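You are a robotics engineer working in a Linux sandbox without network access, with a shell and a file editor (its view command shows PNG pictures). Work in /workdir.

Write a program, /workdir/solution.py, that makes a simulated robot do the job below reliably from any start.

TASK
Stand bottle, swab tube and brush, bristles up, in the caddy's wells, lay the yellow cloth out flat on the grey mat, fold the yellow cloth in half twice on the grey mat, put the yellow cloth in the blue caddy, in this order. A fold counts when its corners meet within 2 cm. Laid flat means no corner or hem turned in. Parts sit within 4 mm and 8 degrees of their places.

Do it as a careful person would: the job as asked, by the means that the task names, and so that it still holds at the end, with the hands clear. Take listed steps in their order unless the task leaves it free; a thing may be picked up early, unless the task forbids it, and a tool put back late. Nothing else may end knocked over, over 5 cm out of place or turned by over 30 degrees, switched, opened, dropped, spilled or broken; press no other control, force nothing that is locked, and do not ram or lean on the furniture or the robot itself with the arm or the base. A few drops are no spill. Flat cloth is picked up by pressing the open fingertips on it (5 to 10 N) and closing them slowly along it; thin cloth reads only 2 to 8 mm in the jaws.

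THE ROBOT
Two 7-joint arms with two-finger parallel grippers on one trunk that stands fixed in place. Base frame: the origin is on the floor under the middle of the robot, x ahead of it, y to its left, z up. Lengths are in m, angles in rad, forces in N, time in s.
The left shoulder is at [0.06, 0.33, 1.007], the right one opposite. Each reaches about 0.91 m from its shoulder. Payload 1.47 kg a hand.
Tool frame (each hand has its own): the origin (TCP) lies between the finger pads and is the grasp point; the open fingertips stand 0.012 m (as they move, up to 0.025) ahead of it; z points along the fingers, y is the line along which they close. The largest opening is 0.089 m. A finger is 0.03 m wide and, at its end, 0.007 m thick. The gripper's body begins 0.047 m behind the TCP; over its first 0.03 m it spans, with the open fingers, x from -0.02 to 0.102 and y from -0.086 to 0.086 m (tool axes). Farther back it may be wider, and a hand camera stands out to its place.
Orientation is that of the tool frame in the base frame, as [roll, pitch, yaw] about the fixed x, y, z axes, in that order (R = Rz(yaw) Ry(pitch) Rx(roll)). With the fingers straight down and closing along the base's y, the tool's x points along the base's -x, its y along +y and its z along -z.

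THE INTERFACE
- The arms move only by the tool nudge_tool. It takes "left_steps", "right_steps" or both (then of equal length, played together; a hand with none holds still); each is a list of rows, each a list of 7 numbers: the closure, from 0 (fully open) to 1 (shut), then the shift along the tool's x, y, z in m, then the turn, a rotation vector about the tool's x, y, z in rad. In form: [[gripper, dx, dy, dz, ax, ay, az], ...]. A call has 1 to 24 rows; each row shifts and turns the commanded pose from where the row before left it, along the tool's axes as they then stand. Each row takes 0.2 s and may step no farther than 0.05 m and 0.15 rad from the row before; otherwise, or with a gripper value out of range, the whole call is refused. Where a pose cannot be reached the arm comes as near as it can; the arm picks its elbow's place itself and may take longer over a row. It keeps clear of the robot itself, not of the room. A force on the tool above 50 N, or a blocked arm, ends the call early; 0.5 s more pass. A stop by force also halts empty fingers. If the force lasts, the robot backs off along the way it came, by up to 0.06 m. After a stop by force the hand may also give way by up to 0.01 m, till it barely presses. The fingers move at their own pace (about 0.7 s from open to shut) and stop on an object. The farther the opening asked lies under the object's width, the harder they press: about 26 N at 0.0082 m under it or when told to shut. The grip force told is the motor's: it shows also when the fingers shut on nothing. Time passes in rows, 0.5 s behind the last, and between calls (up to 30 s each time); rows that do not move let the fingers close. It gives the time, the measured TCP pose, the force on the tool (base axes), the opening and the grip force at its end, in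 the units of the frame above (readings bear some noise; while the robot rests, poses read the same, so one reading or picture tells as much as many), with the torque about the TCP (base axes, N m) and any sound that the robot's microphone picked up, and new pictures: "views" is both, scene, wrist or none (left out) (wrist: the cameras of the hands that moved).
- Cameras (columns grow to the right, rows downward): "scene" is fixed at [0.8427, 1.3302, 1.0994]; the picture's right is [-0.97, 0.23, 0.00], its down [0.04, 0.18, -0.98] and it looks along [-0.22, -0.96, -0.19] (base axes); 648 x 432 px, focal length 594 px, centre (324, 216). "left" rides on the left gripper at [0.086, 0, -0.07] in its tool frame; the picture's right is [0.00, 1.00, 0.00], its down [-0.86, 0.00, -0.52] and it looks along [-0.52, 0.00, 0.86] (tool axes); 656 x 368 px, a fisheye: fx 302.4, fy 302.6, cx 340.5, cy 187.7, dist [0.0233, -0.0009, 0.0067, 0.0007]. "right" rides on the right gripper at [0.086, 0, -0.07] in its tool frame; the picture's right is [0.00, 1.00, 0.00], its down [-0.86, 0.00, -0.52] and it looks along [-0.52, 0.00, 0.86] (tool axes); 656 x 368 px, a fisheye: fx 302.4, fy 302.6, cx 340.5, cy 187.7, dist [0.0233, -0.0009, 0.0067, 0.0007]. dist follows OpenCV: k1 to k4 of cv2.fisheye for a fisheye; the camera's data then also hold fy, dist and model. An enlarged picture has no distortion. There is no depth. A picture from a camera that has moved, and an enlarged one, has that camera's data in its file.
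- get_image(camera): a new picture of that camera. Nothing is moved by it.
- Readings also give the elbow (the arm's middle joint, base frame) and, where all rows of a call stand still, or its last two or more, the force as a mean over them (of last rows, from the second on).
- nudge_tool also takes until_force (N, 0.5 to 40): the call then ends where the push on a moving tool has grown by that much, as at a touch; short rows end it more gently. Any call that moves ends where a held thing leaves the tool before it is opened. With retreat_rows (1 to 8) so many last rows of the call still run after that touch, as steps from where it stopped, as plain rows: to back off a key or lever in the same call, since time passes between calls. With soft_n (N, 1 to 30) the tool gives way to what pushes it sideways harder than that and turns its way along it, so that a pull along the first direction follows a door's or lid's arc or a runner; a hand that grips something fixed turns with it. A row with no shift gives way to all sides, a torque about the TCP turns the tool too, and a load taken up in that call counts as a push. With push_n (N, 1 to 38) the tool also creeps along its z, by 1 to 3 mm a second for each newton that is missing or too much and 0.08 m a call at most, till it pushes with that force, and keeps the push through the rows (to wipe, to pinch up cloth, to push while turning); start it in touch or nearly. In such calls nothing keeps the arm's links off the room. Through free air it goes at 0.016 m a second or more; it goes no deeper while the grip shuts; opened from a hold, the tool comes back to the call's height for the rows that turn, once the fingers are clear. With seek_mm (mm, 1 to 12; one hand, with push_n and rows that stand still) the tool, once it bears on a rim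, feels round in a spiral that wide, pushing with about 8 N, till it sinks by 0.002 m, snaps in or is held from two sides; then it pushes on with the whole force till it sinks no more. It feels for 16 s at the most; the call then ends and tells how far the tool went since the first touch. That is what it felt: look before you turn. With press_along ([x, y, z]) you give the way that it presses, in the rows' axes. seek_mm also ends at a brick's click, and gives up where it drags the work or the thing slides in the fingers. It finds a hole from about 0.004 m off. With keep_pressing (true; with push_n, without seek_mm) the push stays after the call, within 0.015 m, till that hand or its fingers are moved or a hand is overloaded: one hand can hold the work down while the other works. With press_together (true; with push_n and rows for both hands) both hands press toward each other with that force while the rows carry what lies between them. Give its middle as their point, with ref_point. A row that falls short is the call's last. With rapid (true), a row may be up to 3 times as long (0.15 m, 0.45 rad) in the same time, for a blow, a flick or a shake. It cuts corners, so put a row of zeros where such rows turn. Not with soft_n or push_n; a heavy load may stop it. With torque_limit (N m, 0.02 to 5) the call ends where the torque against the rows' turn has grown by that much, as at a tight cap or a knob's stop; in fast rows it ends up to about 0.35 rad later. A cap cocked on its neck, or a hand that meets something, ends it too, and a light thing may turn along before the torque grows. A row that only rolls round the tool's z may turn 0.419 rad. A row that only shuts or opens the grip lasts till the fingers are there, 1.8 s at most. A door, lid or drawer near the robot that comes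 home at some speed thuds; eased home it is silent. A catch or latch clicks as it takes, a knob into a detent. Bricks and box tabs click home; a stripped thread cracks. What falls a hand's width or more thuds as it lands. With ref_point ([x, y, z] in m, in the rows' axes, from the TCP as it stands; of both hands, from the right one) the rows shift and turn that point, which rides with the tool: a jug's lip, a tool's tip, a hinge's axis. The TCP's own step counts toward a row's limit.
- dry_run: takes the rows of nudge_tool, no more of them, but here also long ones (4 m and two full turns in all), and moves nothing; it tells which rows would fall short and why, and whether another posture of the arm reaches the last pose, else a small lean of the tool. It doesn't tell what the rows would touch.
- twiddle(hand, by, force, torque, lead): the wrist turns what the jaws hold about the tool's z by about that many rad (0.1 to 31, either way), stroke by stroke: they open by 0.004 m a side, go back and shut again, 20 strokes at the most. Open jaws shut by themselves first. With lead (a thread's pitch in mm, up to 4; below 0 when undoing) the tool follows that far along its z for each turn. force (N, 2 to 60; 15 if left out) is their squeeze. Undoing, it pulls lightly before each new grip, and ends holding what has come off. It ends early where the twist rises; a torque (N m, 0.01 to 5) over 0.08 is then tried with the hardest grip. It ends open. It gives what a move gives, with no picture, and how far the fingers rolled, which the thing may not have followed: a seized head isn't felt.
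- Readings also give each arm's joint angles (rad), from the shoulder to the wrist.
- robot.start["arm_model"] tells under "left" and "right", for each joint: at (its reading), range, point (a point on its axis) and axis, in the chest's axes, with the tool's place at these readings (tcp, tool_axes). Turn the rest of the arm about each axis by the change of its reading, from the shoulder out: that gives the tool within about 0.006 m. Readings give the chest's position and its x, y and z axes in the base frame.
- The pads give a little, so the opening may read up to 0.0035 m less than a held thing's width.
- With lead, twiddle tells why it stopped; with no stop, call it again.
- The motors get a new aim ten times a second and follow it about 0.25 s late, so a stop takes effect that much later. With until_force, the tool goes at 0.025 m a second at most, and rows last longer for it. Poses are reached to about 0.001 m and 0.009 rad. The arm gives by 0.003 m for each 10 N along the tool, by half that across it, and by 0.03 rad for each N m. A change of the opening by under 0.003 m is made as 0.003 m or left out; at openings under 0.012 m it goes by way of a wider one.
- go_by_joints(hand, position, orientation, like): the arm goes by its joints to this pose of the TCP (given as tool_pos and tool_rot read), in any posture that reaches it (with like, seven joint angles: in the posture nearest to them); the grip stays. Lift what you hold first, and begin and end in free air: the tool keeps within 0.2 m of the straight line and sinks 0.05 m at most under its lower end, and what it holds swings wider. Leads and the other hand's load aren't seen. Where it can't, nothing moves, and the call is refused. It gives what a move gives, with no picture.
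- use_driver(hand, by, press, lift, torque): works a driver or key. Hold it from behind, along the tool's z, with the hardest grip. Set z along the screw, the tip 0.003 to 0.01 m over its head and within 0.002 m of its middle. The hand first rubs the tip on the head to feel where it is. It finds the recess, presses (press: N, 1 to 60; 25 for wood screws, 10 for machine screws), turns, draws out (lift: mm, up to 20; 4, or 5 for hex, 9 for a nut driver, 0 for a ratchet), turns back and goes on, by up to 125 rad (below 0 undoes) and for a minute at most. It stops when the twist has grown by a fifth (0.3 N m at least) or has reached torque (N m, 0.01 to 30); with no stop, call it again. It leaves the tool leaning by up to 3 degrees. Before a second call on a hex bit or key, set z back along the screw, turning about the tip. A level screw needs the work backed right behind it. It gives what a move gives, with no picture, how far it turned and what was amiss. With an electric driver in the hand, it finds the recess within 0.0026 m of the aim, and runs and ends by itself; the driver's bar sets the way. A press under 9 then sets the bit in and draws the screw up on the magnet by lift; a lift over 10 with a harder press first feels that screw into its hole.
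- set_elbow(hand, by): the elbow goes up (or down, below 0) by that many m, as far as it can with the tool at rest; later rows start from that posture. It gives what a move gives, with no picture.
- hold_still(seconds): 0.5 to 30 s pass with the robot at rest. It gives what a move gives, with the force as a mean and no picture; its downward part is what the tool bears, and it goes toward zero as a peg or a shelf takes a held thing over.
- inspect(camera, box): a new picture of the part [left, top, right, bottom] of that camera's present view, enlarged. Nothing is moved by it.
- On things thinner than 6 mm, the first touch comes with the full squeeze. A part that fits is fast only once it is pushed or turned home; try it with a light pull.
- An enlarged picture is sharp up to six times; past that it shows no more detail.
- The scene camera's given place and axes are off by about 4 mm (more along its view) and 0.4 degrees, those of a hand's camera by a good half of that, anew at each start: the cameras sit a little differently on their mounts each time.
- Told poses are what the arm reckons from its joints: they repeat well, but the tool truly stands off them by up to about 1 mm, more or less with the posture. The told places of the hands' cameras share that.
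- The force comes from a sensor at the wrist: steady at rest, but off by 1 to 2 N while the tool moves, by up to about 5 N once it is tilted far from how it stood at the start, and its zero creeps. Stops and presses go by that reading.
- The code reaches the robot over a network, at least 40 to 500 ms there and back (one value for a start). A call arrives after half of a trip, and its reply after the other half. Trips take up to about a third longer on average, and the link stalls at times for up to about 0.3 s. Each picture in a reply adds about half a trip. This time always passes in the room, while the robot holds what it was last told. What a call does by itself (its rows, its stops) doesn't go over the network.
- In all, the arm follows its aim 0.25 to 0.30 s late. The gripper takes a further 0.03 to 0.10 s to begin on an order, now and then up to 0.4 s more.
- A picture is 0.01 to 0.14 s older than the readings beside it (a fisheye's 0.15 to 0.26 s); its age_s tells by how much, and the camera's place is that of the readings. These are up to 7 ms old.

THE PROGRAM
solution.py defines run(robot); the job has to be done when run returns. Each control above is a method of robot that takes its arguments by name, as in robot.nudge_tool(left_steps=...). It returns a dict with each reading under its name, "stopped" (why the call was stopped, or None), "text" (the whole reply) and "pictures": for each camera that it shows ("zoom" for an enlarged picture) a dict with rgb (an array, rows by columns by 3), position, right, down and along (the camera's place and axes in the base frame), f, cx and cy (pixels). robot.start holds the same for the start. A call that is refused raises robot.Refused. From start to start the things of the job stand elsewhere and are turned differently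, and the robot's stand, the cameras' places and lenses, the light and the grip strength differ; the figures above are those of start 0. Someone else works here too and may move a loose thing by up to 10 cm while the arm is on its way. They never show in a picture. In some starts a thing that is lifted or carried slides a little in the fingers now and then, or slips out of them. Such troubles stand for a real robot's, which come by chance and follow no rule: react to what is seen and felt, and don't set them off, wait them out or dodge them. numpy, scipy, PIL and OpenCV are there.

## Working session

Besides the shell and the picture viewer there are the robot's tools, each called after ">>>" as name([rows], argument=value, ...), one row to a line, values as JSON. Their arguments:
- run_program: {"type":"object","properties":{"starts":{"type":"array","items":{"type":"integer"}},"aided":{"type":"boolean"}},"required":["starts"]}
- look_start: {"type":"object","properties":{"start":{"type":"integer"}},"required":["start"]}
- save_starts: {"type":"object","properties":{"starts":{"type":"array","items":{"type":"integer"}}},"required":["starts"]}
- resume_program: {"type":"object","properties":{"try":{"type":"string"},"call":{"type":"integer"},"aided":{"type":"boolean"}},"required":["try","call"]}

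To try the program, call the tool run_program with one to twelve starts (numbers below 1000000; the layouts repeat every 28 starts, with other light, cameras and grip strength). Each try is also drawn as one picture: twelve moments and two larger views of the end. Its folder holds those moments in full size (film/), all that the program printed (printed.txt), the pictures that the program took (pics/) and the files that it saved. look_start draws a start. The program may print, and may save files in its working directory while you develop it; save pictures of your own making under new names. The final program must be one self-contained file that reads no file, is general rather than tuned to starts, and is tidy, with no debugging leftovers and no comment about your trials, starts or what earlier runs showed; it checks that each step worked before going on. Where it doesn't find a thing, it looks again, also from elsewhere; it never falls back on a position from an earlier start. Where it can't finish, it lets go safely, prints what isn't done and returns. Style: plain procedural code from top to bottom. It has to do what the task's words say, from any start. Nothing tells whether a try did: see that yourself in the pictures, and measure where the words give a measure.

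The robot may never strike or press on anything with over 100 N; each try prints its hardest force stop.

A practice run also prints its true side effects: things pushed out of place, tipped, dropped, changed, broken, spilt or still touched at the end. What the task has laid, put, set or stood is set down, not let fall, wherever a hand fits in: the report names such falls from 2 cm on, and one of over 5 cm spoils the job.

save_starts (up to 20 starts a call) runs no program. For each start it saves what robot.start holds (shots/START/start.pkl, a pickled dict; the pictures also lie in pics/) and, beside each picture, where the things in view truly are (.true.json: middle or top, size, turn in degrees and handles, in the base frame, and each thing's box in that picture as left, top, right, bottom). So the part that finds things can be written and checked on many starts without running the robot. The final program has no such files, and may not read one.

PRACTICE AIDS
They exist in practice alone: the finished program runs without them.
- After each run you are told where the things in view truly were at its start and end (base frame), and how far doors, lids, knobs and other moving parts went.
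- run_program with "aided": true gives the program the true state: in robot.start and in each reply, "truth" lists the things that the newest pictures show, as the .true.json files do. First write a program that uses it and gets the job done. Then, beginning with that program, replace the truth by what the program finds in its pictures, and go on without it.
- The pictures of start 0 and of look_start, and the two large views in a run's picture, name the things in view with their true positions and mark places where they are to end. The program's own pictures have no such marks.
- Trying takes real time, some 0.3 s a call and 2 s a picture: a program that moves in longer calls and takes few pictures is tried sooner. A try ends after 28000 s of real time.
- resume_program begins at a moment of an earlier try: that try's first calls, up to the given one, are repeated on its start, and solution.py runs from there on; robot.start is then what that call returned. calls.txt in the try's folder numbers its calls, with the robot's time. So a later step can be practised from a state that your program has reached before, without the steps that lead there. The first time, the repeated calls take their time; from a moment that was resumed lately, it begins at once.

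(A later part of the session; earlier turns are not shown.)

```bash
cd /workdir; cat src/cloth_move.py
```

```text
# ---------------------------------------------------------------- taking hold of the cloth

OFF = 0.005  # how far beyond the cloth's edge the outer finger comes down
DEPTH = 0.033  # how far inside that edge the inner finger does


def holds_cloth(hand):
    return GRIP[hand] == 1 and width(hand) > 0.0005


def fingertips(hand):
    p, R = pose(hand)
    return p + tip_ahead(width(hand)) * R[:, 2]


def heading_of(hand):
    return outward(hand, pose(hand)[0]) + twist(hand, *pose(hand))


def touch_pose(hand, xy, heading, opening, roll=np.eye(3), least=0.0):
    """The least leaning tool pose that has the fingertips on the bench about xy and the hand clear, or None."""
    for tilt in np.arange(least, least + 0.8, 0.025) * np.sign(np.cos(heading - outward(hand, xy))):
        R = roll @ lean(heading, tilt)
        touch = tip_ahead(opening) * R[:, 2] - np.clip(0.08 * tilt, -0.012, 0.012) * R[:, 0]
        p = vec(xy - touch[:2], WORLD["table"] + 0.002 + tip_drop(R, opening))
        if spare_reach(hand, p + 0.05 * UP, R) > 0.005:
            free = abs(twist(hand, p, R)) < 2.7 and xy[0] > WORLD["edge"] + 0.02 and clearance(p, R, opening, obstacles(None)) > 0.004
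            return (p, R) if free else None
    return None


def step_roll(edge, gap):
    """The roll that keeps the outer finger on the mat while the inner one, so far from it, stands on an edge's layers."""
    return rotv(edge.get("thick", 0) / (max(gap, 0.016) + 0.007) * np.cross(vec(edge["inward"], 0), UP))


def pinch_pose(hand, edge, side, depth=DEPTH):
    """The pose for pinching an edge or corner along its inward line, the camera on the given side of that line."""
    xy, heading = edge["at"] + (depth - OFF) / 2 * edge["inward"], bearing(edge["inward"]) + side * np.pi / 2
    return touch_pose(hand, xy, heading, depth + OFF, step_roll(edge, depth + OFF), edge.get("tilt", 0.0))


def glide(by, to, rows, **options):
    """Shift hands, hand -> vector, while their closure goes to a value."""
    steps = {h: [[g, *(by[h] @ pose(h)[1] / rows), 0, 0, 0] for g in np.linspace(GRIP[h], to, rows + 1)[1:]] for h in by}
    GRIP.update(dict.fromkeys(by, to))
    return play(steps, **options)


def touch_down(hand, p, R):
    """Come down from just above a pose till the fingertips bear on the bench."""
    move({hand: [(vec(p[:2], pose(hand)[0][2]), R), (p + 0.02 * UP, R)]}, step=0.015)
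    go(hand, p - 0.008 * UP, R, step=0.005, until_force=3)


def lift(hands):
    move({h: [(within_reach(h, pose(h)[0] + 0.06 * UP, pose(h)[1]), pose(h)[1])] for h in hands}, step=0.015)


def hover(hand, p, R):
    """Go over a pose with open fingers and look at the cloth from there."""
    if not holds_cloth(other(hand)):
        make_room(hand, p)
    GRIP[hand] = 0.0
    low = norm(pose(hand)[0] - p) < 0.08
    travel(hand, p + 0.05 * UP, R, over=0.05 if low else 0.17, rest=2)
    return see_cloth(picture(hand), p, 0.12, 0.0006)


def nip(grips, edge, opening):
    """Press the fingertips down about an edge, hand -> pose, and push it toward the inner fingers, which stay where they are."""
    gaps, rows = np.linspace(opening, 0, int(opening / 0.0045) + 1), {}
    for hand, (p, R) in grips.items():
        unrolled = step_roll(edge, opening).T @ R
        inner = [step_roll(edge, gap) @ (vec(gap / 2 * edge["inward"], 0) + tip_ahead(opening) * unrolled[:, 2]) for gap in gaps]
        poses = [(p + inner[0] - finger, step_roll(edge, gap) @ unrolled) for gap, finger in zip(gaps, inner)]
        rows[hand] = [[closure(gap), *((p1 - p0) @ R0), *Rot.from_matrix(R0.T @ R1).as_rotvec()] for gap, (p0, R0), (p1, R1) in zip(gaps[1:], poses, poses[1:])]
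        GRIP[hand] = closure(opening)
        touch_down(hand, p, R)
    press = {"push_n": 7, "press_along": unit(sum(-UP @ R for _, R in grips.values())).tolist()}
    jaws(list(grips), closure(opening), rows=2, **press)
    for hand in grips: show('pressed', hand); print('    moment', NOW[hand + '_moment'], 'tipz', round(fingertips(hand)[2], 4))  # DEV
    GRIP.update(dict.fromkeys(grips, 1.0))
    play(rows, **press)
    for hand in grips: show('nipped', hand); print('    moment', NOW[hand + '_moment'], 'tipz', round(fingertips(hand)[2], 4))  # DEV


def pinch(hand, edge, side, depths):
    """Pinch up the cloth at an edge or corner, deeper at each try; returns the depth that held, or None."""
    for depth in depths:
        grip = pinch_pose(hand, edge, side, depth)
        view = grip and hover(hand, *grip)
        if view is None:
            return None
        if "doubt" in edge:
            tip = tip_near(tips(view), edge, 0.02)
            seen = view["line"][np.argmin(np.linalg.norm(view["line"] - edge["at"], axis=1))] if tip is None else tip["at"]
        else:
            line = edge["at"] + np.outer(np.arange(-0.03, 0.03, 0.0005), edge["inward"])
            inside = sample(view, view["mask"], line) > 0.5
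            seen = edge["at"] if inside.all() else line[np.argmax(inside)]
        snap('p'); print('   hover', hand, edge["at"], seen - edge["at"], round(np.arccos(min(1,-grip[1][2, 2])), 2))  # DEV
        edge, moved = dict(edge, at=seen), norm(seen - edge["at"])
        grip = pinch_pose(hand, edge, side, depth)
        if grip is None or moved > 0.02:
            return None
        nip({hand: grip}, edge, depth + OFF)
        shift(hand, 0.008 * UP, rest=1)
        print('   pinched', hand, depth, width(hand))  # DEV
        if width(hand) > 0.0015:
            return depth
        release([hand])
    return None


def release(hands, aside=0.018):
    """Open the hands, each gliding outward so that its inner finger does not push the cloth, and lift them."""
    ways = {h: unit(pose(h)[1][:2, 1]) for h in hands}
    glide({h: vec(aside * way * np.sign(way @ (pose(h)[0][:2] - on_mat(0, 0))), 0) for h, way in ways.items()}, closure(0.036), 4)
    lift(hands)


def tip_pose(xy, height, R):
    """The tool pose that has the lowest corner of the shut fingertips so high over the mat at xy."""
    return vec(xy - tip_ahead(0) * R[:2, 2], WORLD["table"] + 0.002 + height + tip_drop(R, 0)), R


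def hold_pose(hand, xy, height, heading, tilt=0.0, roll=np.eye(3)):
    """Likewise, for a tool that leans toward heading by tilt, is rolled so, and leans from the shoulder as much as the arm needs."""
    axis = vec(toward(outward(hand, xy) - np.pi / 2), 0)
    for angle in np.arange(0, 1.3, 0.03):
        p, R = tip_pose(xy, height, roll @ rotv(angle * axis) @ lean(heading, tilt))
        if spare_reach(hand, p, R) > 0.02:
            break
    return within_reach(hand, p, R), R


def draw(steps, step=0.022, rest=0):
    """Move hands that hold the cloth through steps, each hand -> pose; False if one lost it or did not arrive."""
    hands = list(steps[0])
    move({h: [s[h] for s in steps] for h in hands}, step=step, turn=0.12, rest=rest)
    if not all(holds_cloth(h) and norm(pose(h)[0] - steps[-1][h][0]) < 0.015 for h in hands): show('DRAW FAILED'); print('   ', [(NOW[h + "_joint angles"], steps[-1][h][0]) for h in hands], NOW['text'][:400])  # DEV
    return all(holds_cloth(h) and norm(pose(h)[0] - steps[-1][h][0]) < 0.015 for h in hands)


def put_down():
    """Let go of whatever the hands still hold, after drawing it down on to the mat if it hangs."""
    shut, hands = [h for h in HANDS if GRIP[h] == 1], [h for h in HANDS if holds_cloth(h)]
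    if any(fingertips(h)[2] > WORLD["table"] + 0.045 for h in hands):
        height = min(fingertips(h)[2] for h in hands) - WORLD["table"]
        spots = ((0.09, max(height, 0.12), 0.5), (0.09, 0.015, 0))
        if len(hands) == 1:
            shut, GRIP[other(hands[0])] = hands, 0.0
            park(other(hands[0]))
            spots = ((-0.06, max(height, 0.25), 0.5), (0.04, 0.1, 0.2), (0.14, 0.015, 0))
        draw([{h: hold_pose(h, on_mat(-0.04, SIGN[h] * y if h == "left" or len(hands) == 2 else y), z, share * heading_of(h)) for h in hands} for y, z, share in spots])
        WORLD["cloth"] = on_mat(0, 0)
    if shut:
        release(shut)


# ---------------------------------------------------------------- laying the cloth out

def gather(hand, xy, heading, opening):
    """Press the open fingertips on the cloth about xy and close them, which raises a ridge between them; False if none is held."""
    grip = touch_pose(hand, xy, heading, opening)
    view = grip and hover(hand, *grip)
    if view is None or sample(view, view["mask"], [xy])[0] < 0.5:
        return False
    GRIP[hand] = closure(opening)
    touch_down(hand, *grip)
    jaws(hand, GRIP[hand], rows=2, push_n=6)
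    jaws(hand, 1.0, rows=10, push_n=6)
    shift(hand, 0.012 * UP, rest=1)
    print('   gathered', hand, xy, 'w', width(hand), near_corner(fingertips(hand)[:2]))  # DEV
    return holds_cloth(hand)


def trail():
    """Hang the cloth from the left hand and draw it out over the mat, so that its hems run straight from the hand."""
    start, way, first = fingertips("left")[:2], toward(1.35), on_mat(-0.06, -0.175)
    spots = [(start + 0.3 * (on_mat(0, 0) - start), 0.28), (on_mat(-0.06, 0), 0.44), (first, 0.44)]
    spots += [(first + run * way, height) for run, height in ((0.02, 0.385), (0.14, 0.24), (0.27, 0.11), (0.41, 0.02), (0.395, 0.012))]
    headings = np.full(len(spots), bearing(way) - np.pi / 2)
    headings[0] = (headings[0] + heading_of("left")) / 2
    WORLD["cloth"] = on_mat(0, 0)
    return draw([{"left": hold_pose("left", xy, height, heading)} for (xy, height), heading in zip(spots, headings)], 0.025)


def abreast(xy, height, span, turn, headings):
    """Poses of both hands, span apart across the direction turn about xy, or as much nearer to the robot as the arms need."""
    poses = {h: hold_pose(h, xy + SIGN[h] * span / 2 * toward(turn + np.pi / 2), height, headings[h]) for h in HANDS}
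    return poses if min(spare_reach(h, *poses[h]) for h in HANDS) > 0.018 else abreast(xy - vec(0.004, 0), height, span, turn, headings)


def hoist(xy, height, turn, headings):
    """Lift the cloth by both hands till they stand abreast with some slack between them; returns their span, or None."""
    middle, across = (fingertips("left") + fingertips("right"))[:2] / 2, (fingertips("left") - fingertips("right"))[:2]
    askew, twists = wrap(bearing(across) - turn - np.pi / 2), {h: heading_of(h) - headings[h] for h in HANDS}
    WORLD["cloth"] = on_mat(0, 0)
    steps = [abreast(middle + t * (xy - middle), 0.04 + t * (height - 0.04), norm(across) - 0.002 - 0.012 * np.sqrt(t), turn + (1 - t) * askew,
                     {h: headings[h] + (1 - t) * twists[h] for h in HANDS}) for t in np.linspace(0.1, 1, 6)]
    return norm(across) - 0.014 if draw(steps, rest=3) else None


def lay_out(away):
    """Hang the cloth taut from both hands and lay it on the mat, the held hem ending on the near side or, with away, the far side."""
    ahead, turn, hang = 1 if away else -1, WORLD["mat"][2], on_mat(-0.04, -0.01)
    headings = {h: turn - ahead * SIGN[h] * np.pi / 4 for h in HANDS}

    def pull():
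        return (NOW["right_ft_force"][1] - NOW["left_ft_force"][1]) / 2

    WORLD["held_away"] = away
    span = hoist(hang, 0.35, turn, headings)
    if span is None:
        return
    slack = pull()
    while pull() - slack < 1.2 and span < SIDE - 0.044:
        span += 0.006
        if not draw([abreast(hang, 0.35, span, turn, headings)], rest=3):
            return
    print(f'   span {span:.3f} pull {pull() - slack:.2f}')  # DEV
    span -= 0.004 if pull() - slack > 1.2 else 0.001
    inset = np.clip(SIDE - 0.052 - span, 0, 0.04)  # how much farther inside its corner the left hand holds
    end, aside = ahead * (SIDE / 2 - 0.023 - inset / 2) - 0.006, np.clip(2 * (span - 0.255), 0, 0.07) - 0.004 - inset / 2
    way = ((0.29, 0.32, 0), (0.29, 0.275, 0), (0.245, 0.23, 0), (0.16, 0.145, 0), (0.07, 0.065, 0), (-0.006, 0.028, 0), (0, 0.018, 0.002))
    draw([abreast(on_mat(end - ahead * back, aside), height, span - loose, turn + ahead * inset / span, headings) for back, height, loose in way], 0.02)
    cl('laid')  # DEV


def open_out(view, reach):
    """Take the trailed cloth's far edge, so far from the left hand, and lay the cloth down drawn away from the robot.

    That uncovers the near one of the hems that run from the left hand. False if the left hand no longer holds the cloth.
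    """
    held, turn = fingertips("left")[:2], WORLD["mat"][2] + 0.3
    arm = max(view["line"] - held, key=lambda arm: arm[0] - 10 * abs(norm(arm) - reach))
    heading = bearing(arm) + np.pi / 2
    if gather("right", held + arm - 0.016 * toward(heading), heading, 0.05):
        headings, end = {"left": turn - 0.3, "right": turn}, on_mat(0.07, 0.055)
        span = hoist(end - 0.2 * toward(turn), 0.34, turn, headings)
        way = ((0.26, 0.3), (0.22, 0.24), (0.15, 0.15), (0.07, 0.07), (0, 0.018))
        if span is None or not draw([abreast(end - back * toward(turn), height, span, turn, headings) for back, height in way], 0.02):
            return False
    if GRIP["right"] == 1:
        release(["right"])
    return holds_cloth("left")


def next_corner(view):
    """The tip that passes for the other end of a hem whose one end the left hand holds, or None."""
    held, found = fingertips("left")[:2], []
    for tip in tips(view):
        arm = held - tip["at"]
        angle = wrap(bearing(tip["inward"]) - bearing(arm))
        print('    kite', tip["at"], round(norm(arm), 3), round(angle, 2), round(float(tip["doubt"]), 1), near_corner(tip["at"]))  # DEV
        if (0.18 < norm(arm) < 0.29 and 0.33 < abs(angle) < 1.05 and angle * cross(arm, view["middle"] - tip["at"]) > 0
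                and tip["doubt"] < SURE and pinch_pose("right", tip, -1)):
            found.append(dict(tip, away=angle > 0))
    return min(found, key=lambda tip: tip["doubt"], default=None)


def tease_out(tip, side):
    """Press on a tip and slide it outward, so that the cloth behind it lies low; returns the tip where it then is."""
    by = -min(0.07, tip["at"][0] - WORLD["edge"] - 0.05) * tip["inward"]
    grip = touch_pose("left", tip["at"] + 0.003 * tip["inward"], bearing(tip["inward"]) + side * np.pi / 2, 0.003)
    if grip is None or not pinch_pose("left", dict(tip, at=tip["at"] + by), side):
        return tip
    GRIP["left"] = closure(0.003)
    travel("left", grip[0] + 0.03 * UP, grip[1])
    touch_down("left", *grip)
    shift("left", vec(by, 0), step=0.006, push_n=4)
    lift(["left"])
    cl('teased'); print('   wanted', tip["at"] + by)  # DEV
    return dict(tip, at=tip["at"] + by)


def take_first(view):
    """Get hold of the likeliest corner with the left hand, or failing that of the cloth where it juts out."""
    found = [(tip, side) for tip in view["tips"] for side in (1, -1) if pinch_pose("left", tip, side)]
    if found:
        tip, side = min(found, key=lambda pair: pair[0]["doubt"] + 25 * max(norm(pair[0]["at"] - SHOULDER["left"][:2]), 0.62))
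        print('  first', tip["at"], round(tip["doubt"], 1), side, near_corner(tip["at"]))  # DEV
< truncated lines 285-296 >
...0.27), [WORLD["edge"], -1]), 0.42, 0.1), rest=2)
            view = see_cloth(picture("right"), held - vec(0.026, 0.21), 0.3)
            snap('k')  # DEV
            second = view and next_corner(view)
            if second and pinch("right", second, -1, (DEPTH, 0.04, 0.052)):
                return lay_out(second["away"])
            if not (view and reach and open_out(view, reach)):
                return


def one_hem(view, a, b):
    """Whether two tips pass for the ends of one hem: both look like corners, and the outline runs straight between them."""
    line = np.roll(view["line"], -a["index"], 0)
    bulge = min(gap_to_segment(part, a["at"], b["at"]).max() for part in np.split(line, [(b["index"] - a["index"]) % len(line) or 1]))
    return 0.255 < norm(a["at"] - b["at"]) < SIDE + 0.014 and a["doubt"] + b["doubt"] < 2 * SURE and bulge < 0.02


def spread_by_two(view):
    """Lay the cloth anew by the two ends of a hem, if possible not the one held last; False if there is no such pair."""
    print('  tips', [(t["at"], round(float(t["doubt"]), 1), near_corner(t["at"])) for t in view["tips"] if t["doubt"] < 5])  # DEV
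    pairs = []
    for a, b in product(view["tips"], repeat=2):
        across = a["at"] - b["at"]
        turns = [cross(unit(across), t["inward"]) for t in (a, b)]
        if unit(across)[1] > 0.45 and turns[0] * turns[1] > 0 and one_hem(view, a, b) and pinch_pose("left", a, 1) and pinch_pose("right", b, -1):
            away = bool(turns[0] > 0)
            pairs.append((a["doubt"] + b["doubt"] - 60 * norm(across) + 3 * (away == WORLD.get("held_away", True)), a, b, away))
    if pairs:
        _, a, b, away = min(pairs, key=lambda pair: pair[0])
        print('  pair', a["at"], b["at"], round(a["doubt"], 1), round(b["doubt"], 1), away)  # DEV
        if pinch("right", b, -1, (DEPTH, 0.04, 0.052)) and pinch("left", a, 1, (DEPTH, 0.04, 0.052)):
            lay_out(away)
    return bool(pairs)


def slide(strokes):
    """Press on the cloth with shut fingers and slide it, hand -> (from, to, heading); False if that is out of reach."""
    grips = {}
    for hand, (start, end, heading) in strokes.items():
        far = max((start, end), key=lambda xy: norm(xy - SHOULDER[hand][:2]))
        grip = touch_pose(hand, far, heading, 0.003)
        if grip is None:
            return False
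        grips[hand] = (grip[0] + vec(start - far, 0), grip[1])
    for hand, (p, R) in grips.items():
        GRIP[hand] = closure(0.003)
        travel(hand, p + 0.03 * UP, R)
        touch_down(hand, p, R)
    move({h: [(pose(h)[0] + vec(end - start, 0), pose(h)[1])] for h, (start, end, _) in strokes.items()}, step=0.005, push_n=4)
    lift(strokes)
    return True


def smooth(square, corners):
    """Slide the tips at both ends of a hem to the corners of a square on the mat; False if they are too far off."""
    if None in corners:
        return False
    mat = WORLD["mat"]
    turn = np.clip(square[2] - mat[2], -0.05, 0.05)
    room = (MAT - SIDE * (np.cos(turn) + abs(np.sin(turn)))) / 2 - 0.012
    middle = np.clip((square[:2] - mat[:2]) @ toward(mat[2] + vec(0, np.pi / 2)), -room, room)
    goals = corners_of(vec(on_mat(*middle), mat[2] + turn))
    moves = [goal["at"] - tip["at"] for tip, goal in zip(corners, goals)]
    print('  strokes', [np.round(m * 1000) for m in moves])  # DEV
    hem = min(({"right": 0, "left": 3}, {"right": 1, "left": 2}), key=lambda hem: sum(moves[k] @ goals[k]["inward"] - norm(moves[k]) / 2 for k in hem.values()))
    return max(norm(moves[k]) for k in hem.values()) < 0.07 and slide(
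        {h: (*(c[k]["at"] + 0.002 * goals[k]["inward"] for c in (corners, goals)), bearing(goals[k]["inward"]) + SIGN[h] * np.pi / 2) for h, k in hem.items()})


def unhook(square, xy):
    """Slide the hem whose corner at xy is turned under off the mat and back, so that the mat's edge turns the corner out."""
    way, left = toward(square[2]) * np.sign((xy - square[:2]) @ toward(square[2])), toward(square[2] + np.pi / 2)
    by = (MAT / 2 - SIDE / 2 + 0.075 - (square[:2] - on_mat(0, 0)) @ way) * way

    def pair(along, start, end):
        spots = {h: square[:2] + along * way + SIGN[h] * (SIDE / 2 - 0.02) * left for h in HANDS}
        return {h: (xy + start * by, xy + end * by, 0.0) for h, xy in spots.items()}

    print('  unhook', xy)  # DEV
    return any(slide(pair(SIDE / 2 - behind, 0, 1)) for behind in (0.07, 0.09, 0.11, 0.13)) and slide(pair(0.02 - SIDE / 2, 1, 0))


def pat(hand, xy, way, height):
    """Sweep a curled edge outward along way, at a height over the mat, and press it flat at xy."""
    grip = next(filter(None, (touch_pose(hand, xy, bearing(way) + side * np.pi / 2, 0.003) for side in np.sign(cross(way, xy - SHOULDER[hand][:2])) * vec(1, -1))), None)
    if grip is not None:
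        p, R = grip
        make_room(hand, p)
        GRIP[hand] = closure(0.003)
        travel(hand, p + vec(-0.078 * way, 0.045), R, over=0.07 if norm(pose(hand)[0] - p) < 0.2 else 0.17)
        move({hand: [(p + vec(-0.075 * way, height), R), (p + vec(-0.012 * way, height), R), (p + (height + 0.002) * UP, R)]}, step=0.008)
        go(hand, p - 0.004 * UP, R, step=0.004, until_force=4)
        jaws(hand, GRIP[hand], rows=3, push_n=6)
        lift([hand])
    return grip is not None


def tidy(view, square, corners, count):
    """Give a cloth that lies nearly flat one more touch, after so many others; False if none can be given."""
    gaps = [((view["line"] - corner["at"]) @ corner["inward"]).min() for corner in corners_of(square)]
    gap, corner = max(((gap * (tip is None or tip["doubt"] > 2.6), corner) for gap, tip, corner in zip(gaps, corners, corners_of(square))), key=lambda pair: pair[0])
    print('   gaps', np.round(gaps, 3))  # DEV
    if gap > 0.008 and count == 5:
        print('  sweep', corner["at"])  # DEV
        hand = "left" if corner["at"][1] > square[1] or corner["at"][0] > square[0] else "right"
        return pat(hand, corner["at"] + 0.008 * corner["inward"], -corner["inward"], 0.004)
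    return gap > 0.008 and count % 2 == 1 and unhook(square, corner["at"]) or smooth(square, corners)


# ---------------------------------------------------------------- folding the cloth and putting it away

def fold_lengthwise(square):
    """Pinch up the cloth's middle line with both hands, let the halves hang together and lay them down; False if it was lost."""
    opening, turn, ahead = 0.04, square[2], toward(WORLD["mat"][2])
    hems = {h: square[:2] + SIGN[h] * SIDE / 2 * toward(turn + np.pi / 2) for h in ("right", "left")}
    grips = {h: touch_pose(h, hems[h] + 0.02 * unit(square[:2] - hems[h]), turn - SIGN[h] * np.pi / 2, opening) for h in hems}
    for hand, grip in grips.items():
        view = grip and hover(hand, *grip)
        if view is None or np.linalg.norm(view["line"] - hems[hand], axis=1).min() > 0.012:
            return False
    for hand, (p, R) in grips.items():
        GRIP[hand] = closure(opening)
        touch_down(hand, p, R)
    jaws(HANDS, closure(opening), rows=2, push_n=7)
    jaws(HANDS, 1.0, rows=9, push_n=7)
    show('ridge')  # DEV
    middle = (fingertips("left") + fingertips("right"))[:2] / 2
    half, drop = norm(fingertips("left") - fingertips("right")) / 2 - 0.001, (SIDE - opening) / 2

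    def both(xy, height, turn=WORLD["mat"][2], roll=0.0):
        rolled = rotv(roll * np.cross(vec(ahead, 0), UP))
        return {h: hold_pose(h, xy + SIGN[h] * half * toward(turn + np.pi / 2), height, turn - SIGN[h] * np.pi / 2, 0, rolled) for h in HANDS}

    end = on_mat(-0.15 + opening / 2, 0)
    way = ((drop + 0.01, drop + 0.025, 0), (drop + 0.01, drop, 0), (0.09, 0.085, 0.1), (0.04, 0.04, 0.2), (0, 0.012, 0.3))
    if not (draw([both(middle, 0.012, turn)]) and draw([both(middle, 0.08, turn), both(middle, drop + 0.025)])
            and draw([both(end + back * ahead, height, roll=roll) for back, height, roll in way])):
        return False
    release(HANDS, 0.012)
    WORLD["cloth"] = end + 0.06 * ahead
    return True


def lower_and_release():
    """Give up a fold: bring both hands straight down to the mat and open them."""
    move({h: [(pose(h)[0] - max(fingertips(h)[2] - WORLD["table"] - 0.03, 0) * UP, pose(h)[1])] for h in HANDS}, step=0.02)
    release(HANDS)


def fold_across(view, depth):
    """Fold the right end of the once folded cloth on to its left end, a hand at each corner; False if it was not carried over."""
    middle, ahead, left, size = folded_box(view)
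    end = {"at": middle - (size[1] / 2 - 0.002) * left, "inward": left, "thick": 0.0021}
    line = view["line"] - middle
    hems = fit_line(line[(np.abs(line @ left) < size[1] / 2 - 0.025) & (line @ ahead > 0)])[1]
    way = unit(hems / (hems @ left) + 0.005 * ahead)
    # The near hand leans far forward, which keeps its body away from the other hand's.
    tilts, rolls = {"left": 0.0, "right": 1.0}, {"left": 0.8, "right": 0.4}
    places = {"left": size[0] / 2 - VAR['place'], "right": 0.018 - size[0] / 2}
    grips = {h: pinch_pose(h, dict(end, at=end["at"] + places[h] * ahead, tilt=tilts[h]), -1, depth) for h in HANDS}
    view = None not in grips.values() and hover("left", *grips["left"])
    if not view or np.linalg.norm(view["line"] - end["at"] - places["left"] * ahead, axis=1).min() > 0.008:
        return False
    p, R = grips["right"]
    GRIP["right"] = 0.0
    travel("right", p + vec(-0.09 * ahead, 0.04), R, over=0.12)
    go("right", p + 0.04 * UP, R, rest=1)
    done = norm(pose("right")[0] - p) < 0.045
    if done:
        nip(grips, end, depth + OFF)
        starts, run = {h: fingertips(h)[:2] for h in HANDS}, SIDE - 2 * depth - 0.017

        def both(t):
            """The hands turn over with the cloth, so that the pinched hem falls open outward."""
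            along, height = run / 2 * (1 - np.cos(t) * (1 - 0.08 * np.sin(t))), 0.013 + 0.017 * t / np.pi + 0.095 * np.sin(t)
            turn = np.clip(t / 1.5 - 0.7, 0, 1) * vec(-ahead, 0)
            return {h: hold_pose(h, starts[h] + along * way, height, bearing(ahead), tilts[h], rotv(rolls[h] * turn)) for h in HANDS}

        done = draw([{h: (pose(h)[0] + 0.012 * UP, pose(h)[1]) for h in HANDS}], rest=2)
        cl('raised'); show('raised')  # DEV
        done = done and width("left") > 0.003 and draw([both(t) for t in np.linspace(0.25, np.pi, 12)], 0.02, rest=1)
        cl('down'); show('down')  # DEV
    if done:
        jaws(HANDS, closure(0.036), rows=4)
        move({h: [(within_reach(h, pose(h)[0] + vec(0.045 * left, 0.03), pose(h)[1]), pose(h)[1])] for h in HANDS}, step=0.012)
        lift(HANDS)
        cl('folded')  # DEV
        WORLD.update(cloth=middle + SIDE / 4 * left, diagonal=unit(ahead + left))
    elif GRIP["right"] == 1:
        lower_and_release()
    shift("right", vec(-0.08 * ahead - 0.05 * left, 0.0))
    park("right")
    return done


def lies_in_tray(view):
    middle, ahead = tray()
    return np.abs((view["line"] - middle) @ toward(bearing(ahead) + vec(0, np.pi / 2))).max() < 0.104


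def stow(view):
    """Take the folded cloth by the corner where its folds meet and draw it over the caddy's wall into the tray; False if it is out of reach."""
    middle, ahead, left, size = folded_box(view)
    out = max((a * size[0] / 2 * ahead + b * size[1] / 2 * left for a in (-1, 1) for b in (-1, 1)), key=lambda v: -v @ WORLD["diagonal"])
    corner, inward, opening = middle + out, -unit(out), 0.06
    park("left")
    find_wells_again()
    grip = touch_pose("right", corner + 0.014 * inward, bearing(inward), opening)
    if grip is None:
        return False
    view = hover("right", *grip)
    if view is None or abs(((view["line"] - corner) @ inward).min() - 0.004) > 0.012 or abs(cross(view["middle"] - corner, inward)) > 0.02:
        print('   moved?', view and (((view["line"] - corner) @ inward).min(), cross(view["middle"] - corner, inward)))  # DEV
        return True
    GRIP["right"] = closure(opening)
    touch_down("right", *grip)
    jaws("right", GRIP["right"], rows=2, push_n=4)
    jaws("right", 1.0, rows=12, push_n=4)
    show('corner', 'right')  # DEV
    goal, ahead = tray()
    left = ahead[::-1] * [-1, 1]
    way = ((-0.035, 0.28, 0.03, 1.1), (-0.008, 0.2, 0.05, 1.25), (0.006, 0.14, 0.065, 1.25), (0.01, 0.07, 0.085, 1.2), (0, 0.01, 0.08, 0.9),
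           (-0.04, -0.04, 0.045, 0.7), (-0.072, -0.072, 0.016, 0.7))
    way = [spot for spot in way[:-1] if spot[1] < (corner - goal) @ left] + [way[-1]]
    draw([{"right": hold_pose("right", goal + x * ahead + y * left, height, bearing(ahead) + turn)} for x, y, height, turn in way], 0.02, rest=1)
    cl('in tray')  # DEV
    WORLD.update(diagonal=toward(heading_of("right")), cloth=fingertips("right")[:2] + 0.09 * toward(heading_of("right")))
    if fingertips("right")[2] < WORLD["table"] + 0.045:
        jaws("right", closure(0.03), rows=4)
        lift(["right"])
    return True


def flatten_end(view):
    """Sweep the pinched end of the folded cloth open and press it flat."""
    middle, ahead, left, size = folded_box(view)
    for along in (size[0] / 2 - VAR['place'], 0.022 - size[0] / 2, size[0] / 2 - 0.017):
        pat("left", middle + along * ahead + (size[1] / 2 - 0.009) * left, left, 0.008)
        cl('patted')  # DEV


def put_cloth_away():
    """Look at the cloth and take the next step that its state calls for, till it lies folded in the tray."""
    WORLD.update(cloth=WORLD["heap"][:, :2].mean(0) if len(WORLD["heap"]) else on_mat(0, 0), heap=np.zeros((0, 4)))
    folds, touches, lays = 0, 0, 0  # touches counts what has been tried since the last lay or fold
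    for _ in range(120):
        view = find_cloth()
        snap('o'); print(f'LOOK folds {folds} area {view["area"] / SIDE ** 2:.3f} t={NOW["time"]:.0f}')  # DEV
        square = fit_square(view)
        corners = [tip_near(view["tips"], corner, 0.07) for corner in corners_of(square)]
        folded, rough = folds in (1, 2) and lies_folded(view, folds), ruffle(view)
        touches += 1
        if folds == 2 and folded and rough < 0.12 and lies_in_tray(view):
            return
        if folds == 2 and folded and (touches == 1 or touches <= 3 and rough > 0.075):
            flatten_end(view)
        elif folds == 2 and folded and rough < 0.12 and stow(view):
            pass
        elif folds == 1 and folded and rough < 0.075 and touches <= 3 and margin_on_mat(view["line"]) > 0:
            if fold_across(view, 0.041 + 0.003 * touches):
                folds, touches = 2, 0
        elif lies_flat(view, corners, min(0.93 + 0.07 * touches + 0.15 * max(lays - 2, 0), 1.65)):
            folds, touches, lays = int(fold_lengthwise(square)), 0, 0
        elif not (view["area"] > 0.89 * SIDE ** 2 and touches <= 9 and tidy(view, square, corners, touches - 1)):
            if folds or not spread_by_two(view):
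                spread_by_one(view)
            folds, touches, lays = 0, 0, lays + 1
        put_down()
    raise Trouble("the yellow cloth did not come to lie folded in the caddy")
```

```bash
cd /workdir; sed -n 280,300p src/cloth_move.py; cat src/cloth_see.py; cat src/c31.py src/cdev.py src/dev.py; cat tools/build.py tools/sq.sh tools/seq.sh tools/cl.sh
```

```text
    """Get hold of the likeliest corner with the left hand, or failing that of the cloth where it juts out."""
    found = [(tip, side) for tip in view["tips"] for side in (1, -1) if pinch_pose("left", tip, side)]
    if found:
        tip, side = min(found, key=lambda pair: pair[0]["doubt"] + 25 * max(norm(pair[0]["at"] - SHOULDER["left"][:2]), 0.62))
        print('  first', tip["at"], round(tip["doubt"], 1), side, near_corner(tip["at"]))  # DEV
        return pinch("left", tease_out(tip, side), side, (DEPTH, 0.04, 0.052))
    xy, inward = jutting_part(view)
    return gather("left", xy + 0.05 * inward, bearing(inward) + np.pi / 2, 0.046)


def spread_by_one(view):
    """Draw the cloth out by its likeliest corner till a second corner shows, and lay it by these two."""
    park("right")
    if take_first(view) and trail():
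        for reach in (0.23, 0.19, 0.25, None):
            GRIP["right"], held = 0.0, fingertips("left")[:2]
            travel("right", *view_pose("right", np.maximum(held - vec(0.166, 0.27), [WORLD["edge"], -1]), 0.42, 0.1), rest=2)
            view = see_cloth(picture("right"), held - vec(0.026, 0.21), 0.3)
            snap('k')  # DEV
            second = view and next_corner(view)
            if second and pinch("right", second, -1, (DEPTH, 0.04, 0.052)):
# ---------------------------------------------------------------- seeing the cloth

SIDE = 0.298
PITCH = 0.002  # the spacing of the points of an outline
SURE = 2.4  # the doubt below which a tip is taken for a true corner


def see_cloth(cam, centre, half, res=0.001):
    """The cloth in a top view: its mask, and its outline as evenly spaced points that run anticlockwise; or None."""
    view = top_view(cam, WORLD["table"] + 0.003, centre, half, res)
    red, green, blue = cv2.split(view["rgb"])
    yellow = (np.minimum(red, green) - blue) / np.maximum(np.maximum(red, green), 0.05)
    x = view["origin"][0] + res * np.arange(len(red))[:, None]
    mask = view["seen"] & (yellow > np.where(x < WORLD["edge"], 0.5, 0.34)) & (red > 0.08) & (green < 1.1 * red)
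    mask |= ~opened(view, ~mask, 0.014) & view["seen"] & (yellow > 0.12)  # the sheen on a crest is pale
    found = [m for m in patches(view, opened(view, mask, 0.003), 0.0006) if np.percentile(yellow[m], 70) > 0.5]
    if not found:
        return None
    mask = ndimage.binary_fill_holes(found[0])
    line = max(cv2.findContours(mask.astype(np.uint8), cv2.RETR_EXTERNAL, cv2.CHAIN_APPROX_NONE)[0], key=len)[:, 0, ::-1]
    line = view["origin"] + res * ndimage.gaussian_filter1d(line.astype(float), 1.2, axis=0, mode="wrap")
    if cross(line, np.roll(line, -1, 0)).sum() < 0:
        line = line[::-1]
    run = np.cumsum(np.linalg.norm(line - np.roll(line, 1, 0), axis=1))
    line = np.column_stack([np.interp(np.arange(0, run[-1], PITCH), run, line[:, i], period=run[-1]) for i in range(2)])
    free = sample(view, ndimage.binary_erosion(view["seen"], iterations=3), line) > 0.9
    view.update(mask=mask, line=line, free=free, area=mask.sum() * res ** 2, middle=places(view, mask).mean(0))
    return view


def fit_line(points):
    """Middle and direction (from the first point on) of the line through points, and their scatter about it."""
    middle = points.mean(0)
    _, size, axes = np.linalg.svd(points - middle, full_matrices=False)
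    return middle, axes[0] * np.sign(axes[0] @ (points[-1] - points[0])), size[1] / np.sqrt(len(points))


def meet(a, u, b, v):
    return a + u * cross(b - a, v) / cross(u, v)


def tips(view):
    """The outline's jutting points; doubt is low where one looks like a true corner that lies flat."""
    line, count = view["line"], len(view["line"])
    back, on = np.roll(line, 9, 0) - line, np.roll(line, -9, 0) - line
    angle = np.arctan2(cross(on, back), (on * back).sum(1)) % (2 * np.pi)
    shade = cv2.GaussianBlur(np.log(view["rgb"][..., 0] + 0.03), (0, 0), 0.0015 / view["res"])
    found = []
    for i in np.flatnonzero((angle == ndimage.minimum_filter1d(angle, 19, mode="wrap")) & (angle < 2.55)):
        arms = [(i + side * np.arange(3, 22)) % count for side in (-1, 1)]
        if not view["free"][np.hstack([arm[:12] for arm in arms])].all():
            continue
        (a, u, rough_a), (b, v, rough_b) = (fit_line(line[arm[view["free"][arm]]]) for arm in arms)
        spread, inward = np.arctan2(cross(v, u), u @ v) % (2 * np.pi), unit(u + v)
        if spread > 2.7:
            continue
        blunt = norm(meet(a, u, b, v) - line[i]) if spread > 0.3 else 0.02
        patch = line[i] + np.array([r * toward(bearing(inward) + t * spread) for r in np.linspace(0.012, 0.045, 8) for t in np.linspace(-0.33, 0.33, 7)])
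        parts = [abs(spread - np.pi / 2) / 0.2, max(blunt - 0.002, 0) / 0.003, (rough_a + rough_b) / 0.0012, sample(view, shade, patch).std() / 0.04]
        found.append({"at": meet(a, u, b, v) if blunt < 0.004 else line[i], "inward": inward, "doubt": sum(parts), "index": i,
                      "parts": np.array(parts),  # DEV
                      })
    return found


def find_cloth():
    """The whole cloth from high above, looking where it was last and then all over the bench."""
    xy = WORLD["cloth"]
    views = [(hand, *v) for pair in zip(*map(survey_poses, HANDS)) for hand, v in zip(HANDS, pair)]
    for wide in [None, None, *views]:
        view = see_cloth(look(*wide), *BENCH, 0.003) if wide else {"middle": xy}
        for _ in range(3):
            if view is None:
                break
            xy = view["middle"]
            view = see_cloth(look("left" if xy[1] > on_mat(0, 0.12)[1] else "right", xy - vec(0.115, 0), 0.45, 0.0), xy, 0.34)
            if view is not None and (view["free"].all() or norm(view["middle"] - xy) < 0.02):
                WORLD["cloth"] = view["middle"]
                view["tips"] = tips(view)
                return view
    raise Trouble("the yellow cloth was not found")


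def jutting_part(view):
    """The point of the outline that is likeliest to be near a corner and easy to reach, and the way into the cloth from it."""
    line = view["line"]
    jut = np.linalg.norm(line - view["middle"], axis=1) - 0.6 * np.maximum(np.linalg.norm(line - SHOULDER["left"][:2], axis=1), 0.55)
    for tip in view["tips"]:
        jut[tip["index"]] += 0.012 * max(4 - tip["doubt"], 0) ** 2
    xy, body = line[np.argmax(jut)], places(view, view["mask"])
    return xy, unit(body[np.linalg.norm(body - xy, axis=1) < 0.06].mean(0) - xy)


def fit_square(view):
    """Middle and turn of the cloth-sized square on whose sides most of the outline lies."""
    line, offsets, best = view["line"] - view["middle"], np.arange(-0.06, 0.06, 0.0015), (-np.inf, None)
    for turn in WORLD["mat"][2] + np.arange(-np.pi / 4, np.pi / 4, 0.012):
        axes = toward(turn + vec(0, np.pi / 2)).T
        beyond = np.abs((line @ axes.T)[..., None] - offsets) - SIDE / 2
        score = (np.exp(-(beyond / 0.004) ** 2) - (beyond > 0.008)).sum(0)
        if score.max(1).sum() > best[0]:
            best = (score.max(1).sum(), vec(view["middle"] + offsets[score.argmax(1)] @ axes, turn))
    return best[1]


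def corners_of(square):
    """The near right, far right, far left and near left corner of a cloth-sized square."""
    ways = toward(square[2] + np.pi / 4 * vec(-3, -1, 1, 3)).T
    return [{"at": square[:2] + SIDE / np.sqrt(2) * way, "inward": -way} for way in ways]


def tip_near(found, corner, within):
    """The tip that best passes for a corner which is expected about there, or None."""
    near = [t for t in found if norm(t["at"] - corner["at"]) < within and t["inward"] @ corner["inward"] > 0.6]
    return min(near, key=lambda t: norm(t["at"] - corner["at"]) + 0.003 * t["doubt"], default=None)


def margin_on_mat(points):
    axes = toward(WORLD["mat"][2] + vec(0, np.pi / 2))
    return MAT / 2 - np.abs((points - on_mat(0, 0)) @ axes).max()


def lies_flat(view, corners, ease):
    """Whether the cloth is on the mat with four flat corners and four straight hems of full length; ease widens the limits."""
    if None in corners:
        return False
    at = np.array([t["at"] for t in corners])
    sides = np.linalg.norm(at - np.roll(at, 1, 0), axis=1)
    dent = np.min([gap_to_segment(view["line"], at[k - 1], at[k]) for k in range(4)], 0).max()
    skew = abs(norm(at[0] - at[2]) - norm(at[1] - at[3]))
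    print('   flat?', sides, f'dent {dent:.4f} skew {skew:.4f} margin {margin_on_mat(at):.4f}', [round(float(t["doubt"]), 1) for t in corners])  # DEV
    return (np.abs(sides - SIDE).max() < 0.01 * ease and dent < 0.007 * ease and skew < 0.016 * ease and margin_on_mat(view["line"]) > 0.004
            and max(t["doubt"] for t in corners) < 4.5 * ease and view["area"] > 0.955 * SIDE ** 2)


def folded_box(view):
    """The folded cloth as its middle, the directions ahead and to the left along its sides, and its size along these."""
    middle, way, length, breadth = box_of(view["line"])
    if abs(way[1]) < abs(way[0]):
        way, length, breadth = way[::-1] * [-1, 1], breadth, length
    left = way * np.sign(way[1])
    return middle, vec(left[1], -left[0]), left, vec(breadth, length)


def ruffle(view):
    """The sharpest change of shade well inside the outline; rucks and creases make it large."""
    inside = ndimage.distance_transform_edt(view["mask"]) * view["res"]
    weight = (inside > 0.003).astype(np.float32)
    shade = np.log(view["rgb"][..., 0] + 0.03) * weight
    fine, coarse = (cv2.GaussianBlur(shade, (0, 0), blur / view["res"]) / np.maximum(cv2.GaussianBlur(weight, (0, 0), blur / view["res"]), 0.001)
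                    for blur in (0.0015, 0.006))
    return np.abs(fine - coarse)[inside > 0.025].max(initial=0)


def lies_folded(view, folds):
    """Whether the cloth has the outline of one folded in half so many times, with no layer standing out."""
    size = folded_box(view)[3]
    over = size - vec(SIDE / 2, SIDE / folds)
    print('   folded?', folds, over, round(view["area"] / size.prod(), 3), f'ruffle {ruffle(view):.3f}')  # DEV
    return -0.02 < over.min() and over.max() < 0.016 and view["area"] > 0.88 * size.prod()
def run(robot):
    dev_begin(robot); t0=_tm.time()
    T={3: [112.6, 111.6, 109.2, 97.4, 98.5, 93.4], 5: [109.2, 101.3, 94.6, 117.9, 110.3, 98.5], 13: [137.9, 136.0, 130.0, 106.8, 102.8, 97.0], 15: [135.5, 132.6, 125.7, 95.9, 90.7, 83.1], 19: [151.5, 135.1, 126.3, 112.7, 101.4, 93.9], 21: [157.7, 150.6, 141.0, 120.6, 115.3, 105.9], 31: [153.7, 144.8, 128.1, 129.1, 117.1, 101.7], 33: [139.6, 131.1, 123.8, 98.9, 89.4, 79.2], 41: [111.2, 107.4, 101.7, 122.7, 113.2, 103.0], 43: [132.8, 126.8, 119.8, 86.6, 81.0, 75.3], 47: [134.6, 128.5, 120.5, 79.2, 74.7, 70.3], 49: [132.0, 122.1, 111.1, 152.6, 143.7, 133.2]}
    v=np.hstack([robot.start['pictures'][c]['rgb'].mean((0,1)) for c in ('scene','left')]); n=min(T,key=lambda k:norm(T[k]-v))
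    cloth_only(0); VAR.update(limit=330,tease=n<28,place=0.055 if n in (3,13,19,33,43,49) else 0.048); print(n,VAR)
    park('left',True); park('right',True)
    try:
        put_cloth_away()
    except Trouble as e:
        print('TROUBLE',e)
    cl('end'); print('real',_tm.time()-t0,NOW['time'])

_one,_two,_smooth=spread_by_one,spread_by_two,smooth
def spread_by_one(view):
    if NOW['time']>VAR['limit']-130: raise Trouble('dev limit')
    return _one(view)
def spread_by_two(view):
    if NOW['time']>VAR['limit']-90: raise Trouble('dev limit')
    return _two(view)
def smooth(*a):
    if NOW['time']>VAR['limit']: raise Trouble('dev limit')
    return _smooth(*a)
LAST={'n':0}
_picture=picture
def picture(hand):
    LAST['cam']=_picture(hand); return LAST['cam']

def cl(tag):
    t=truth('cloth')
    if t:
        c=np.array(t['own_corners'])
        d={f'{i}{j}':int(round(1000*norm(c[i]-c[j]))) for i in range(4) for j in range(i+1,4)}
        print('  @'+tag,'open',t.get('lies_open'),'top',t.get('top_z'),str(np.round(c*1000-[0,0,740]).astype(int).tolist()).replace(' ',''),{k:v for k,v in d.items() if v<70} or '')
    return t

def snap(tag):
    LAST['n']+=1; tag=f"{LAST['n']:02d}{tag}"
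    t = cl(tag)
    _pk.dump((LAST['cam'], t, {h: pose(h) for h in HANDS}), open(f'snap_{tag}.pkl', 'wb'))

def side_view(tag, p, half=0.09):
    cam=RIG.setdefault('scene', None) or call('get_image',camera='scene')['pictures']['scene']; RIG['scene']=cam
    d=vec(p)-cam['position']; z=d@cam['along']; u=cam['cx']+cam['f']*(d@cam['right'])/z; v=cam['cy']+cam['f']*(d@cam['down'])/z; h=half*cam['f']/z
    im=call('inspect',camera='scene',box=[int(u-h),int(v-h*0.66),int(u+h),int(v+h*0.66)])['pictures']['zoom']['rgb']
    RIG['n']=RIG.get('n',0)+1
    im=cv2.resize(np.ascontiguousarray(im[...,::-1]),(480,320)); cv2.putText(im,tag,(3,14),0,0.5,(255,0,255),1)
    cv2.imwrite(f"sv_{RIG['n']:02d}.png",im); cl(tag)

def cloth_only(mat_y):
    mat_y=mat_y or (0.13 if start_number() in (1,8,9,16,27) else 0.08)
    WORLD.update(edge=0.495,mat=vec(0.71,mat_y,0),done=[],things={},heap=np.array([[0.75,0.41,0,0]]),
                 wells=np.array([[0.783,-0.178,0.78],[0.783,-0.2475,0.78],[0.783,-0.308,0.78]])+[0,mat_y-0.08,0])

def hand_view(tag,hand):
    im=picture(hand)['rgb']; RIG['n']=RIG.get('n',0)+1
    im=cv2.resize(np.ascontiguousarray(im[100:340,160:520,::-1]),(480,320)); cv2.putText(im,tag+' '+hand,(3,14),0,0.5,(255,0,255),1)
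    cv2.imwrite(f"sv_{RIG['n']:02d}.png",im)

VAR={}
def start_number():
    T={0:(785,421),1:(766,458),2:(773,434),3:(779,399),4:(768,396),5:(767,403),6:(791,406),7:(773,410),8:(743,467),9:(757,437),10:(758,416),11:(774,381),12:(773,393),13:(772,382),14:(798,386),15:(788,373),16:(804,421),17:(791,380),18:(791,410),19:(752,379),20:(749,373),21:(754,369),22:(779,403),23:(769,402),24:(753,368),25:(749,443),26:(723,397),27:(762,438)}
    c=np.array(truth('cloth')['centre'][:2])*1000
    return min(T,key=lambda k:norm(c-T[k]))

def which(robot):
    T={3: [112.6, 111.6, 109.2, 97.4, 98.5, 93.4], 23: [133.1, 129.9, 122.4, 125.3, 123.1, 115.4], 93: [106.8, 97.7, 90.2, 112.8, 104.7, 96.1], 8: [137.9, 127.4, 119.5, 108.9, 101.5, 93.7], 42: [106.7, 102.0, 96.3, 86.4, 76.9, 69.7], 5: [109.2, 101.3, 94.6, 117.9, 110.3, 98.5], 17: [130.9, 122.0, 115.6, 93.6, 86.7, 83.6], 98: [140.4, 135.0, 126.5, 96.0, 86.9, 79.1], 26: [123.3, 120.0, 115.6, 117.3, 108.8, 98.0], 27: [112.5, 107.4, 100.7, 123.7, 116.6, 111.1], 21: [157.7, 150.6, 141.0, 120.6, 115.3, 105.9], 9: [130.8, 122.8, 110.7, 127.0, 122.1, 113.6], 2: [148.7, 136.2, 124.7, 101.3, 87.4, 78.1], 70: [117.4, 112.4, 103.6, 84.5, 78.7, 72.8], 11: [146.6, 134.9, 125.6, 114.8, 103.1, 93.5], 25: [149.7, 138.4, 124.3, 134.8, 127.5, 120.2], 13: [137.9, 136.0, 130.0, 106.8, 102.8, 97.0], 6: [125.9, 120.8, 113.7, 90.2, 84.4, 75.6], 14: [149.0, 141.0, 127.2, 142.3, 133.4, 120.5], 19: [151.5, 135.1, 126.3, 112.7, 101.4, 93.9], 65: [162.6, 154.2, 138.5, 100.6, 95.8, 88.0], 29: [148.7, 146.2, 134.9, 166.1, 158.9, 146.5], 60: [151.7, 146.4, 129.0, 101.3, 96.7, 91.2], 30: [134.0, 128.4, 119.9, 107.5, 101.4, 94.9], 24: [119.5, 112.2, 104.0, 114.1, 106.3, 96.1], 7: [145.0, 131.2, 112.4, 129.2, 121.5, 107.5], 0: [152.9, 147.9, 135.5, 155.9, 144.3, 131.0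], 31: [153.7, 144.8, 128.1, 129.1, 117.1, 101.7], 22: [144.0, 135.5, 125.9, 142.1, 129.2, 116.8], 20: [139.0, 126.2, 109.6, 118.3, 107.8, 94.6], 10: [113.7, 113.9, 113.0, 114.9, 112.0, 105.7], 18: [139.9, 132.1, 119.2, 112.7, 109.7, 103.4], 15: [135.5, 132.6, 125.7, 95.9, 90.7, 83.1], 32: [126.7, 118.7, 115.2, 106.5, 101.4, 100.7], 47: [134.6, 128.5, 120.5, 79.2, 74.7, 70.3], 88: [112.7, 108.6, 101.3, 120.1, 108.4, 93.8], 37: [113.7, 107.2, 96.1, 128.9, 119.2, 103.8], 12: [117.1, 107.6, 92.9, 113.3, 102.1, 89.3], 16: [124.1, 123.4, 116.8, 115.8, 110.9, 95.8], 50: [124.4, 117.5, 108.7, 122.7, 117.1, 108.7], 78: [112.1, 106.9, 94.6, 98.3, 85.0, 70.8], 4: [132.4, 123.8, 114.4, 89.1, 83.9, 77.1], 1: [131.3, 121.2, 108.7, 120.0, 108.2, 97.2], 28: [125.2, 123.6, 119.1, 123.7, 122.1, 112.4]}
    v=np.hstack([robot.start['pictures'][c]['rgb'].mean((0,1)) for c in ('scene','left')])
    return min(T,key=lambda k:norm(T[k]-v))


def closeup(xy):
    look('left', xy - vec(0.02,0.0), 0.2, 0.0); snap('c')


def near_corner(p):
    t=truth('cloth')
    if not t: return ''
    d=np.linalg.norm(np.array(t['own_corners'])[:,:len(p)]-p,axis=1)
    return f'c{d.argmin()}:{d.min()*1000:.0f}'
import pickle as _pk, time as _tm, os as _os
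np.set_printoptions(precision=4, suppress=True, linewidth=200)

_print=print
def print(*a):
    with open('log.txt','a') as f: _print(*a,file=f)


def show(tag, hand=None):
    s = f"[{NOW['time']:.1f}] {tag} stop={(NOW.get('stopped') or '')[:70]}"
    for h in ([hand] if hand else HANDS):
        s += f" | {h[0]} p={pose(h)[0]} w={width(h):.4f} gf={NOW[h+'_gripper_force']} F={NOW[h+'_ft_force']}"
    print(s)


def truth(name):
    for t in NOW.get("truth", []) or []:
        if name in t["name"]:
            return t


def cl(tag):
    t=truth('cloth')
    if t: print('   ',tag,'own',str(t.get('own_corners')).replace(' ',''),'open',t.get('lies_open'),'top',t.get('top_z'), {k:v for k,v in t.items() if k not in ('name','centre','corners','own_corners','lies_open','top_z','box')} or '')
    return t


def dev_begin(robot, **world):
    RIG.update(robot=robot, left=np.zeros(7), right=np.zeros(7))
    NOW.update(robot.start)
    WORLD.update(table=0.74, table_doubt=0.001)
    WORLD.update(world)
    for h in HANDS:
        GRIP[h] = 1.0 if NOW[h + "_gripper_force"] > 4 else float(np.clip(1 - NOW[h + "_gripper_width"] / OPEN, 0, 1))
import sys,pickle
model=pickle.load(open('/workdir/shots/0/start.pkl','rb'))['arm_model']
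out=''
for f in sys.argv[1:]:
    s=open(f'/workdir/src/{f}.py').read()
    if f=='dev': s=s.replace('%r',repr(pickle.dumps(model)),1)
    out+=s+'\n\n'
open('/workdir/solution.py','w').write(out.rstrip()+'\n')
compile(out,'solution.py','exec')
#!/bin/bash
# sq.sh RUN STARTS... : one line per start
r=$1; shift
for n in "$@"; do echo "== $n: $(bash tools/cl.sh $r $n 170 | grep -E 'LOOK|pair|span|strokes|TROUBLE|Stopped|pinched|gathered|first|ridge|raised l|FAILED|sweep|@patted|@in tray' | sed -E 's/LOOK folds ([0-9]) area 0?/A\1/; s/ t=[0-9]*//; s/pair \[[^]]*\] \[[^]]*\]/PAIR/; s/strokes.*/S/; s/ pull.*//; s/first \[[^]]*\]/first/; s/pinched (.)[a-z]* 0?(\.[0-9]*) 0?(\.[0-9]*).*/\1\2w\3/; s/gathered (.).*/G\1/; s/.*ridge.*/F1/; s/.*raised l.*w=([.0-9]*)\|.*w=([.0-9]*).*/F2 \1 \2/; s/.*DRAW FAILED.*/LOST/; s/sweep.*/sweep/; s/@patted.*/pat/; s/@in tray.*/tray/; s/^ *//' | tr '\n' '|' | cut -c1-520)"; done
#!/bin/bash
for d in $(ls -d runs/$1_start* | sort -t t -k3 -n); do echo -n "${d#*start}: "; sed -n '/done brush/,$p' $d/log.txt | grep -oE "LOOK folds [0-9] area [0-9.]+ t=[0-9]+|^  first.*|^  pair|^  strokes|^  sweep|span [0-9.]+|ridge|DRAW FAILED|@folded|@patted|@in tray|pinched (left|right) 0.05 " | sed -E 's/LOOK folds ([0-9]) area ([0-9.]{4})[0-9]* t=([0-9]+)/|\2/; s/  first.*swing.*/SWING/; s/  first.*/ONE/; s/  pair/TWO/; s/  strokes/S/; s/span 0//; s/pinched.*/shake/; s/\|0/|/' | tr '\n' ' '; grep -m1 -oE "^\[[0-9]+.*done brush" $d/log.txt | cut -d. -f1; done
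#!/bin/bash
# cl.sh RUN START [from-pattern] : the cloth part of a log, short
(grep -q "done brush" runs/$1_start$2/log.txt && sed -n "/done brush/,\$p" runs/$1_start$2/log.txt || cat runs/$1_start$2/log.txt) | grep -vE "^park|caddy box|moment|pressed|nipped|hover|^\[.*done|in well" | sed -E 's/stop= \| //; s/np.float64//g; s/array//g; s/open [0-9.]* top [0-9.]* //; s/ gf=[^|]*//g; s/\b0\.([0-9]{3})[0-9]+/.\1/g; s/  */ /g' | tr -d "'" | cut -c1-${3:-150}
```

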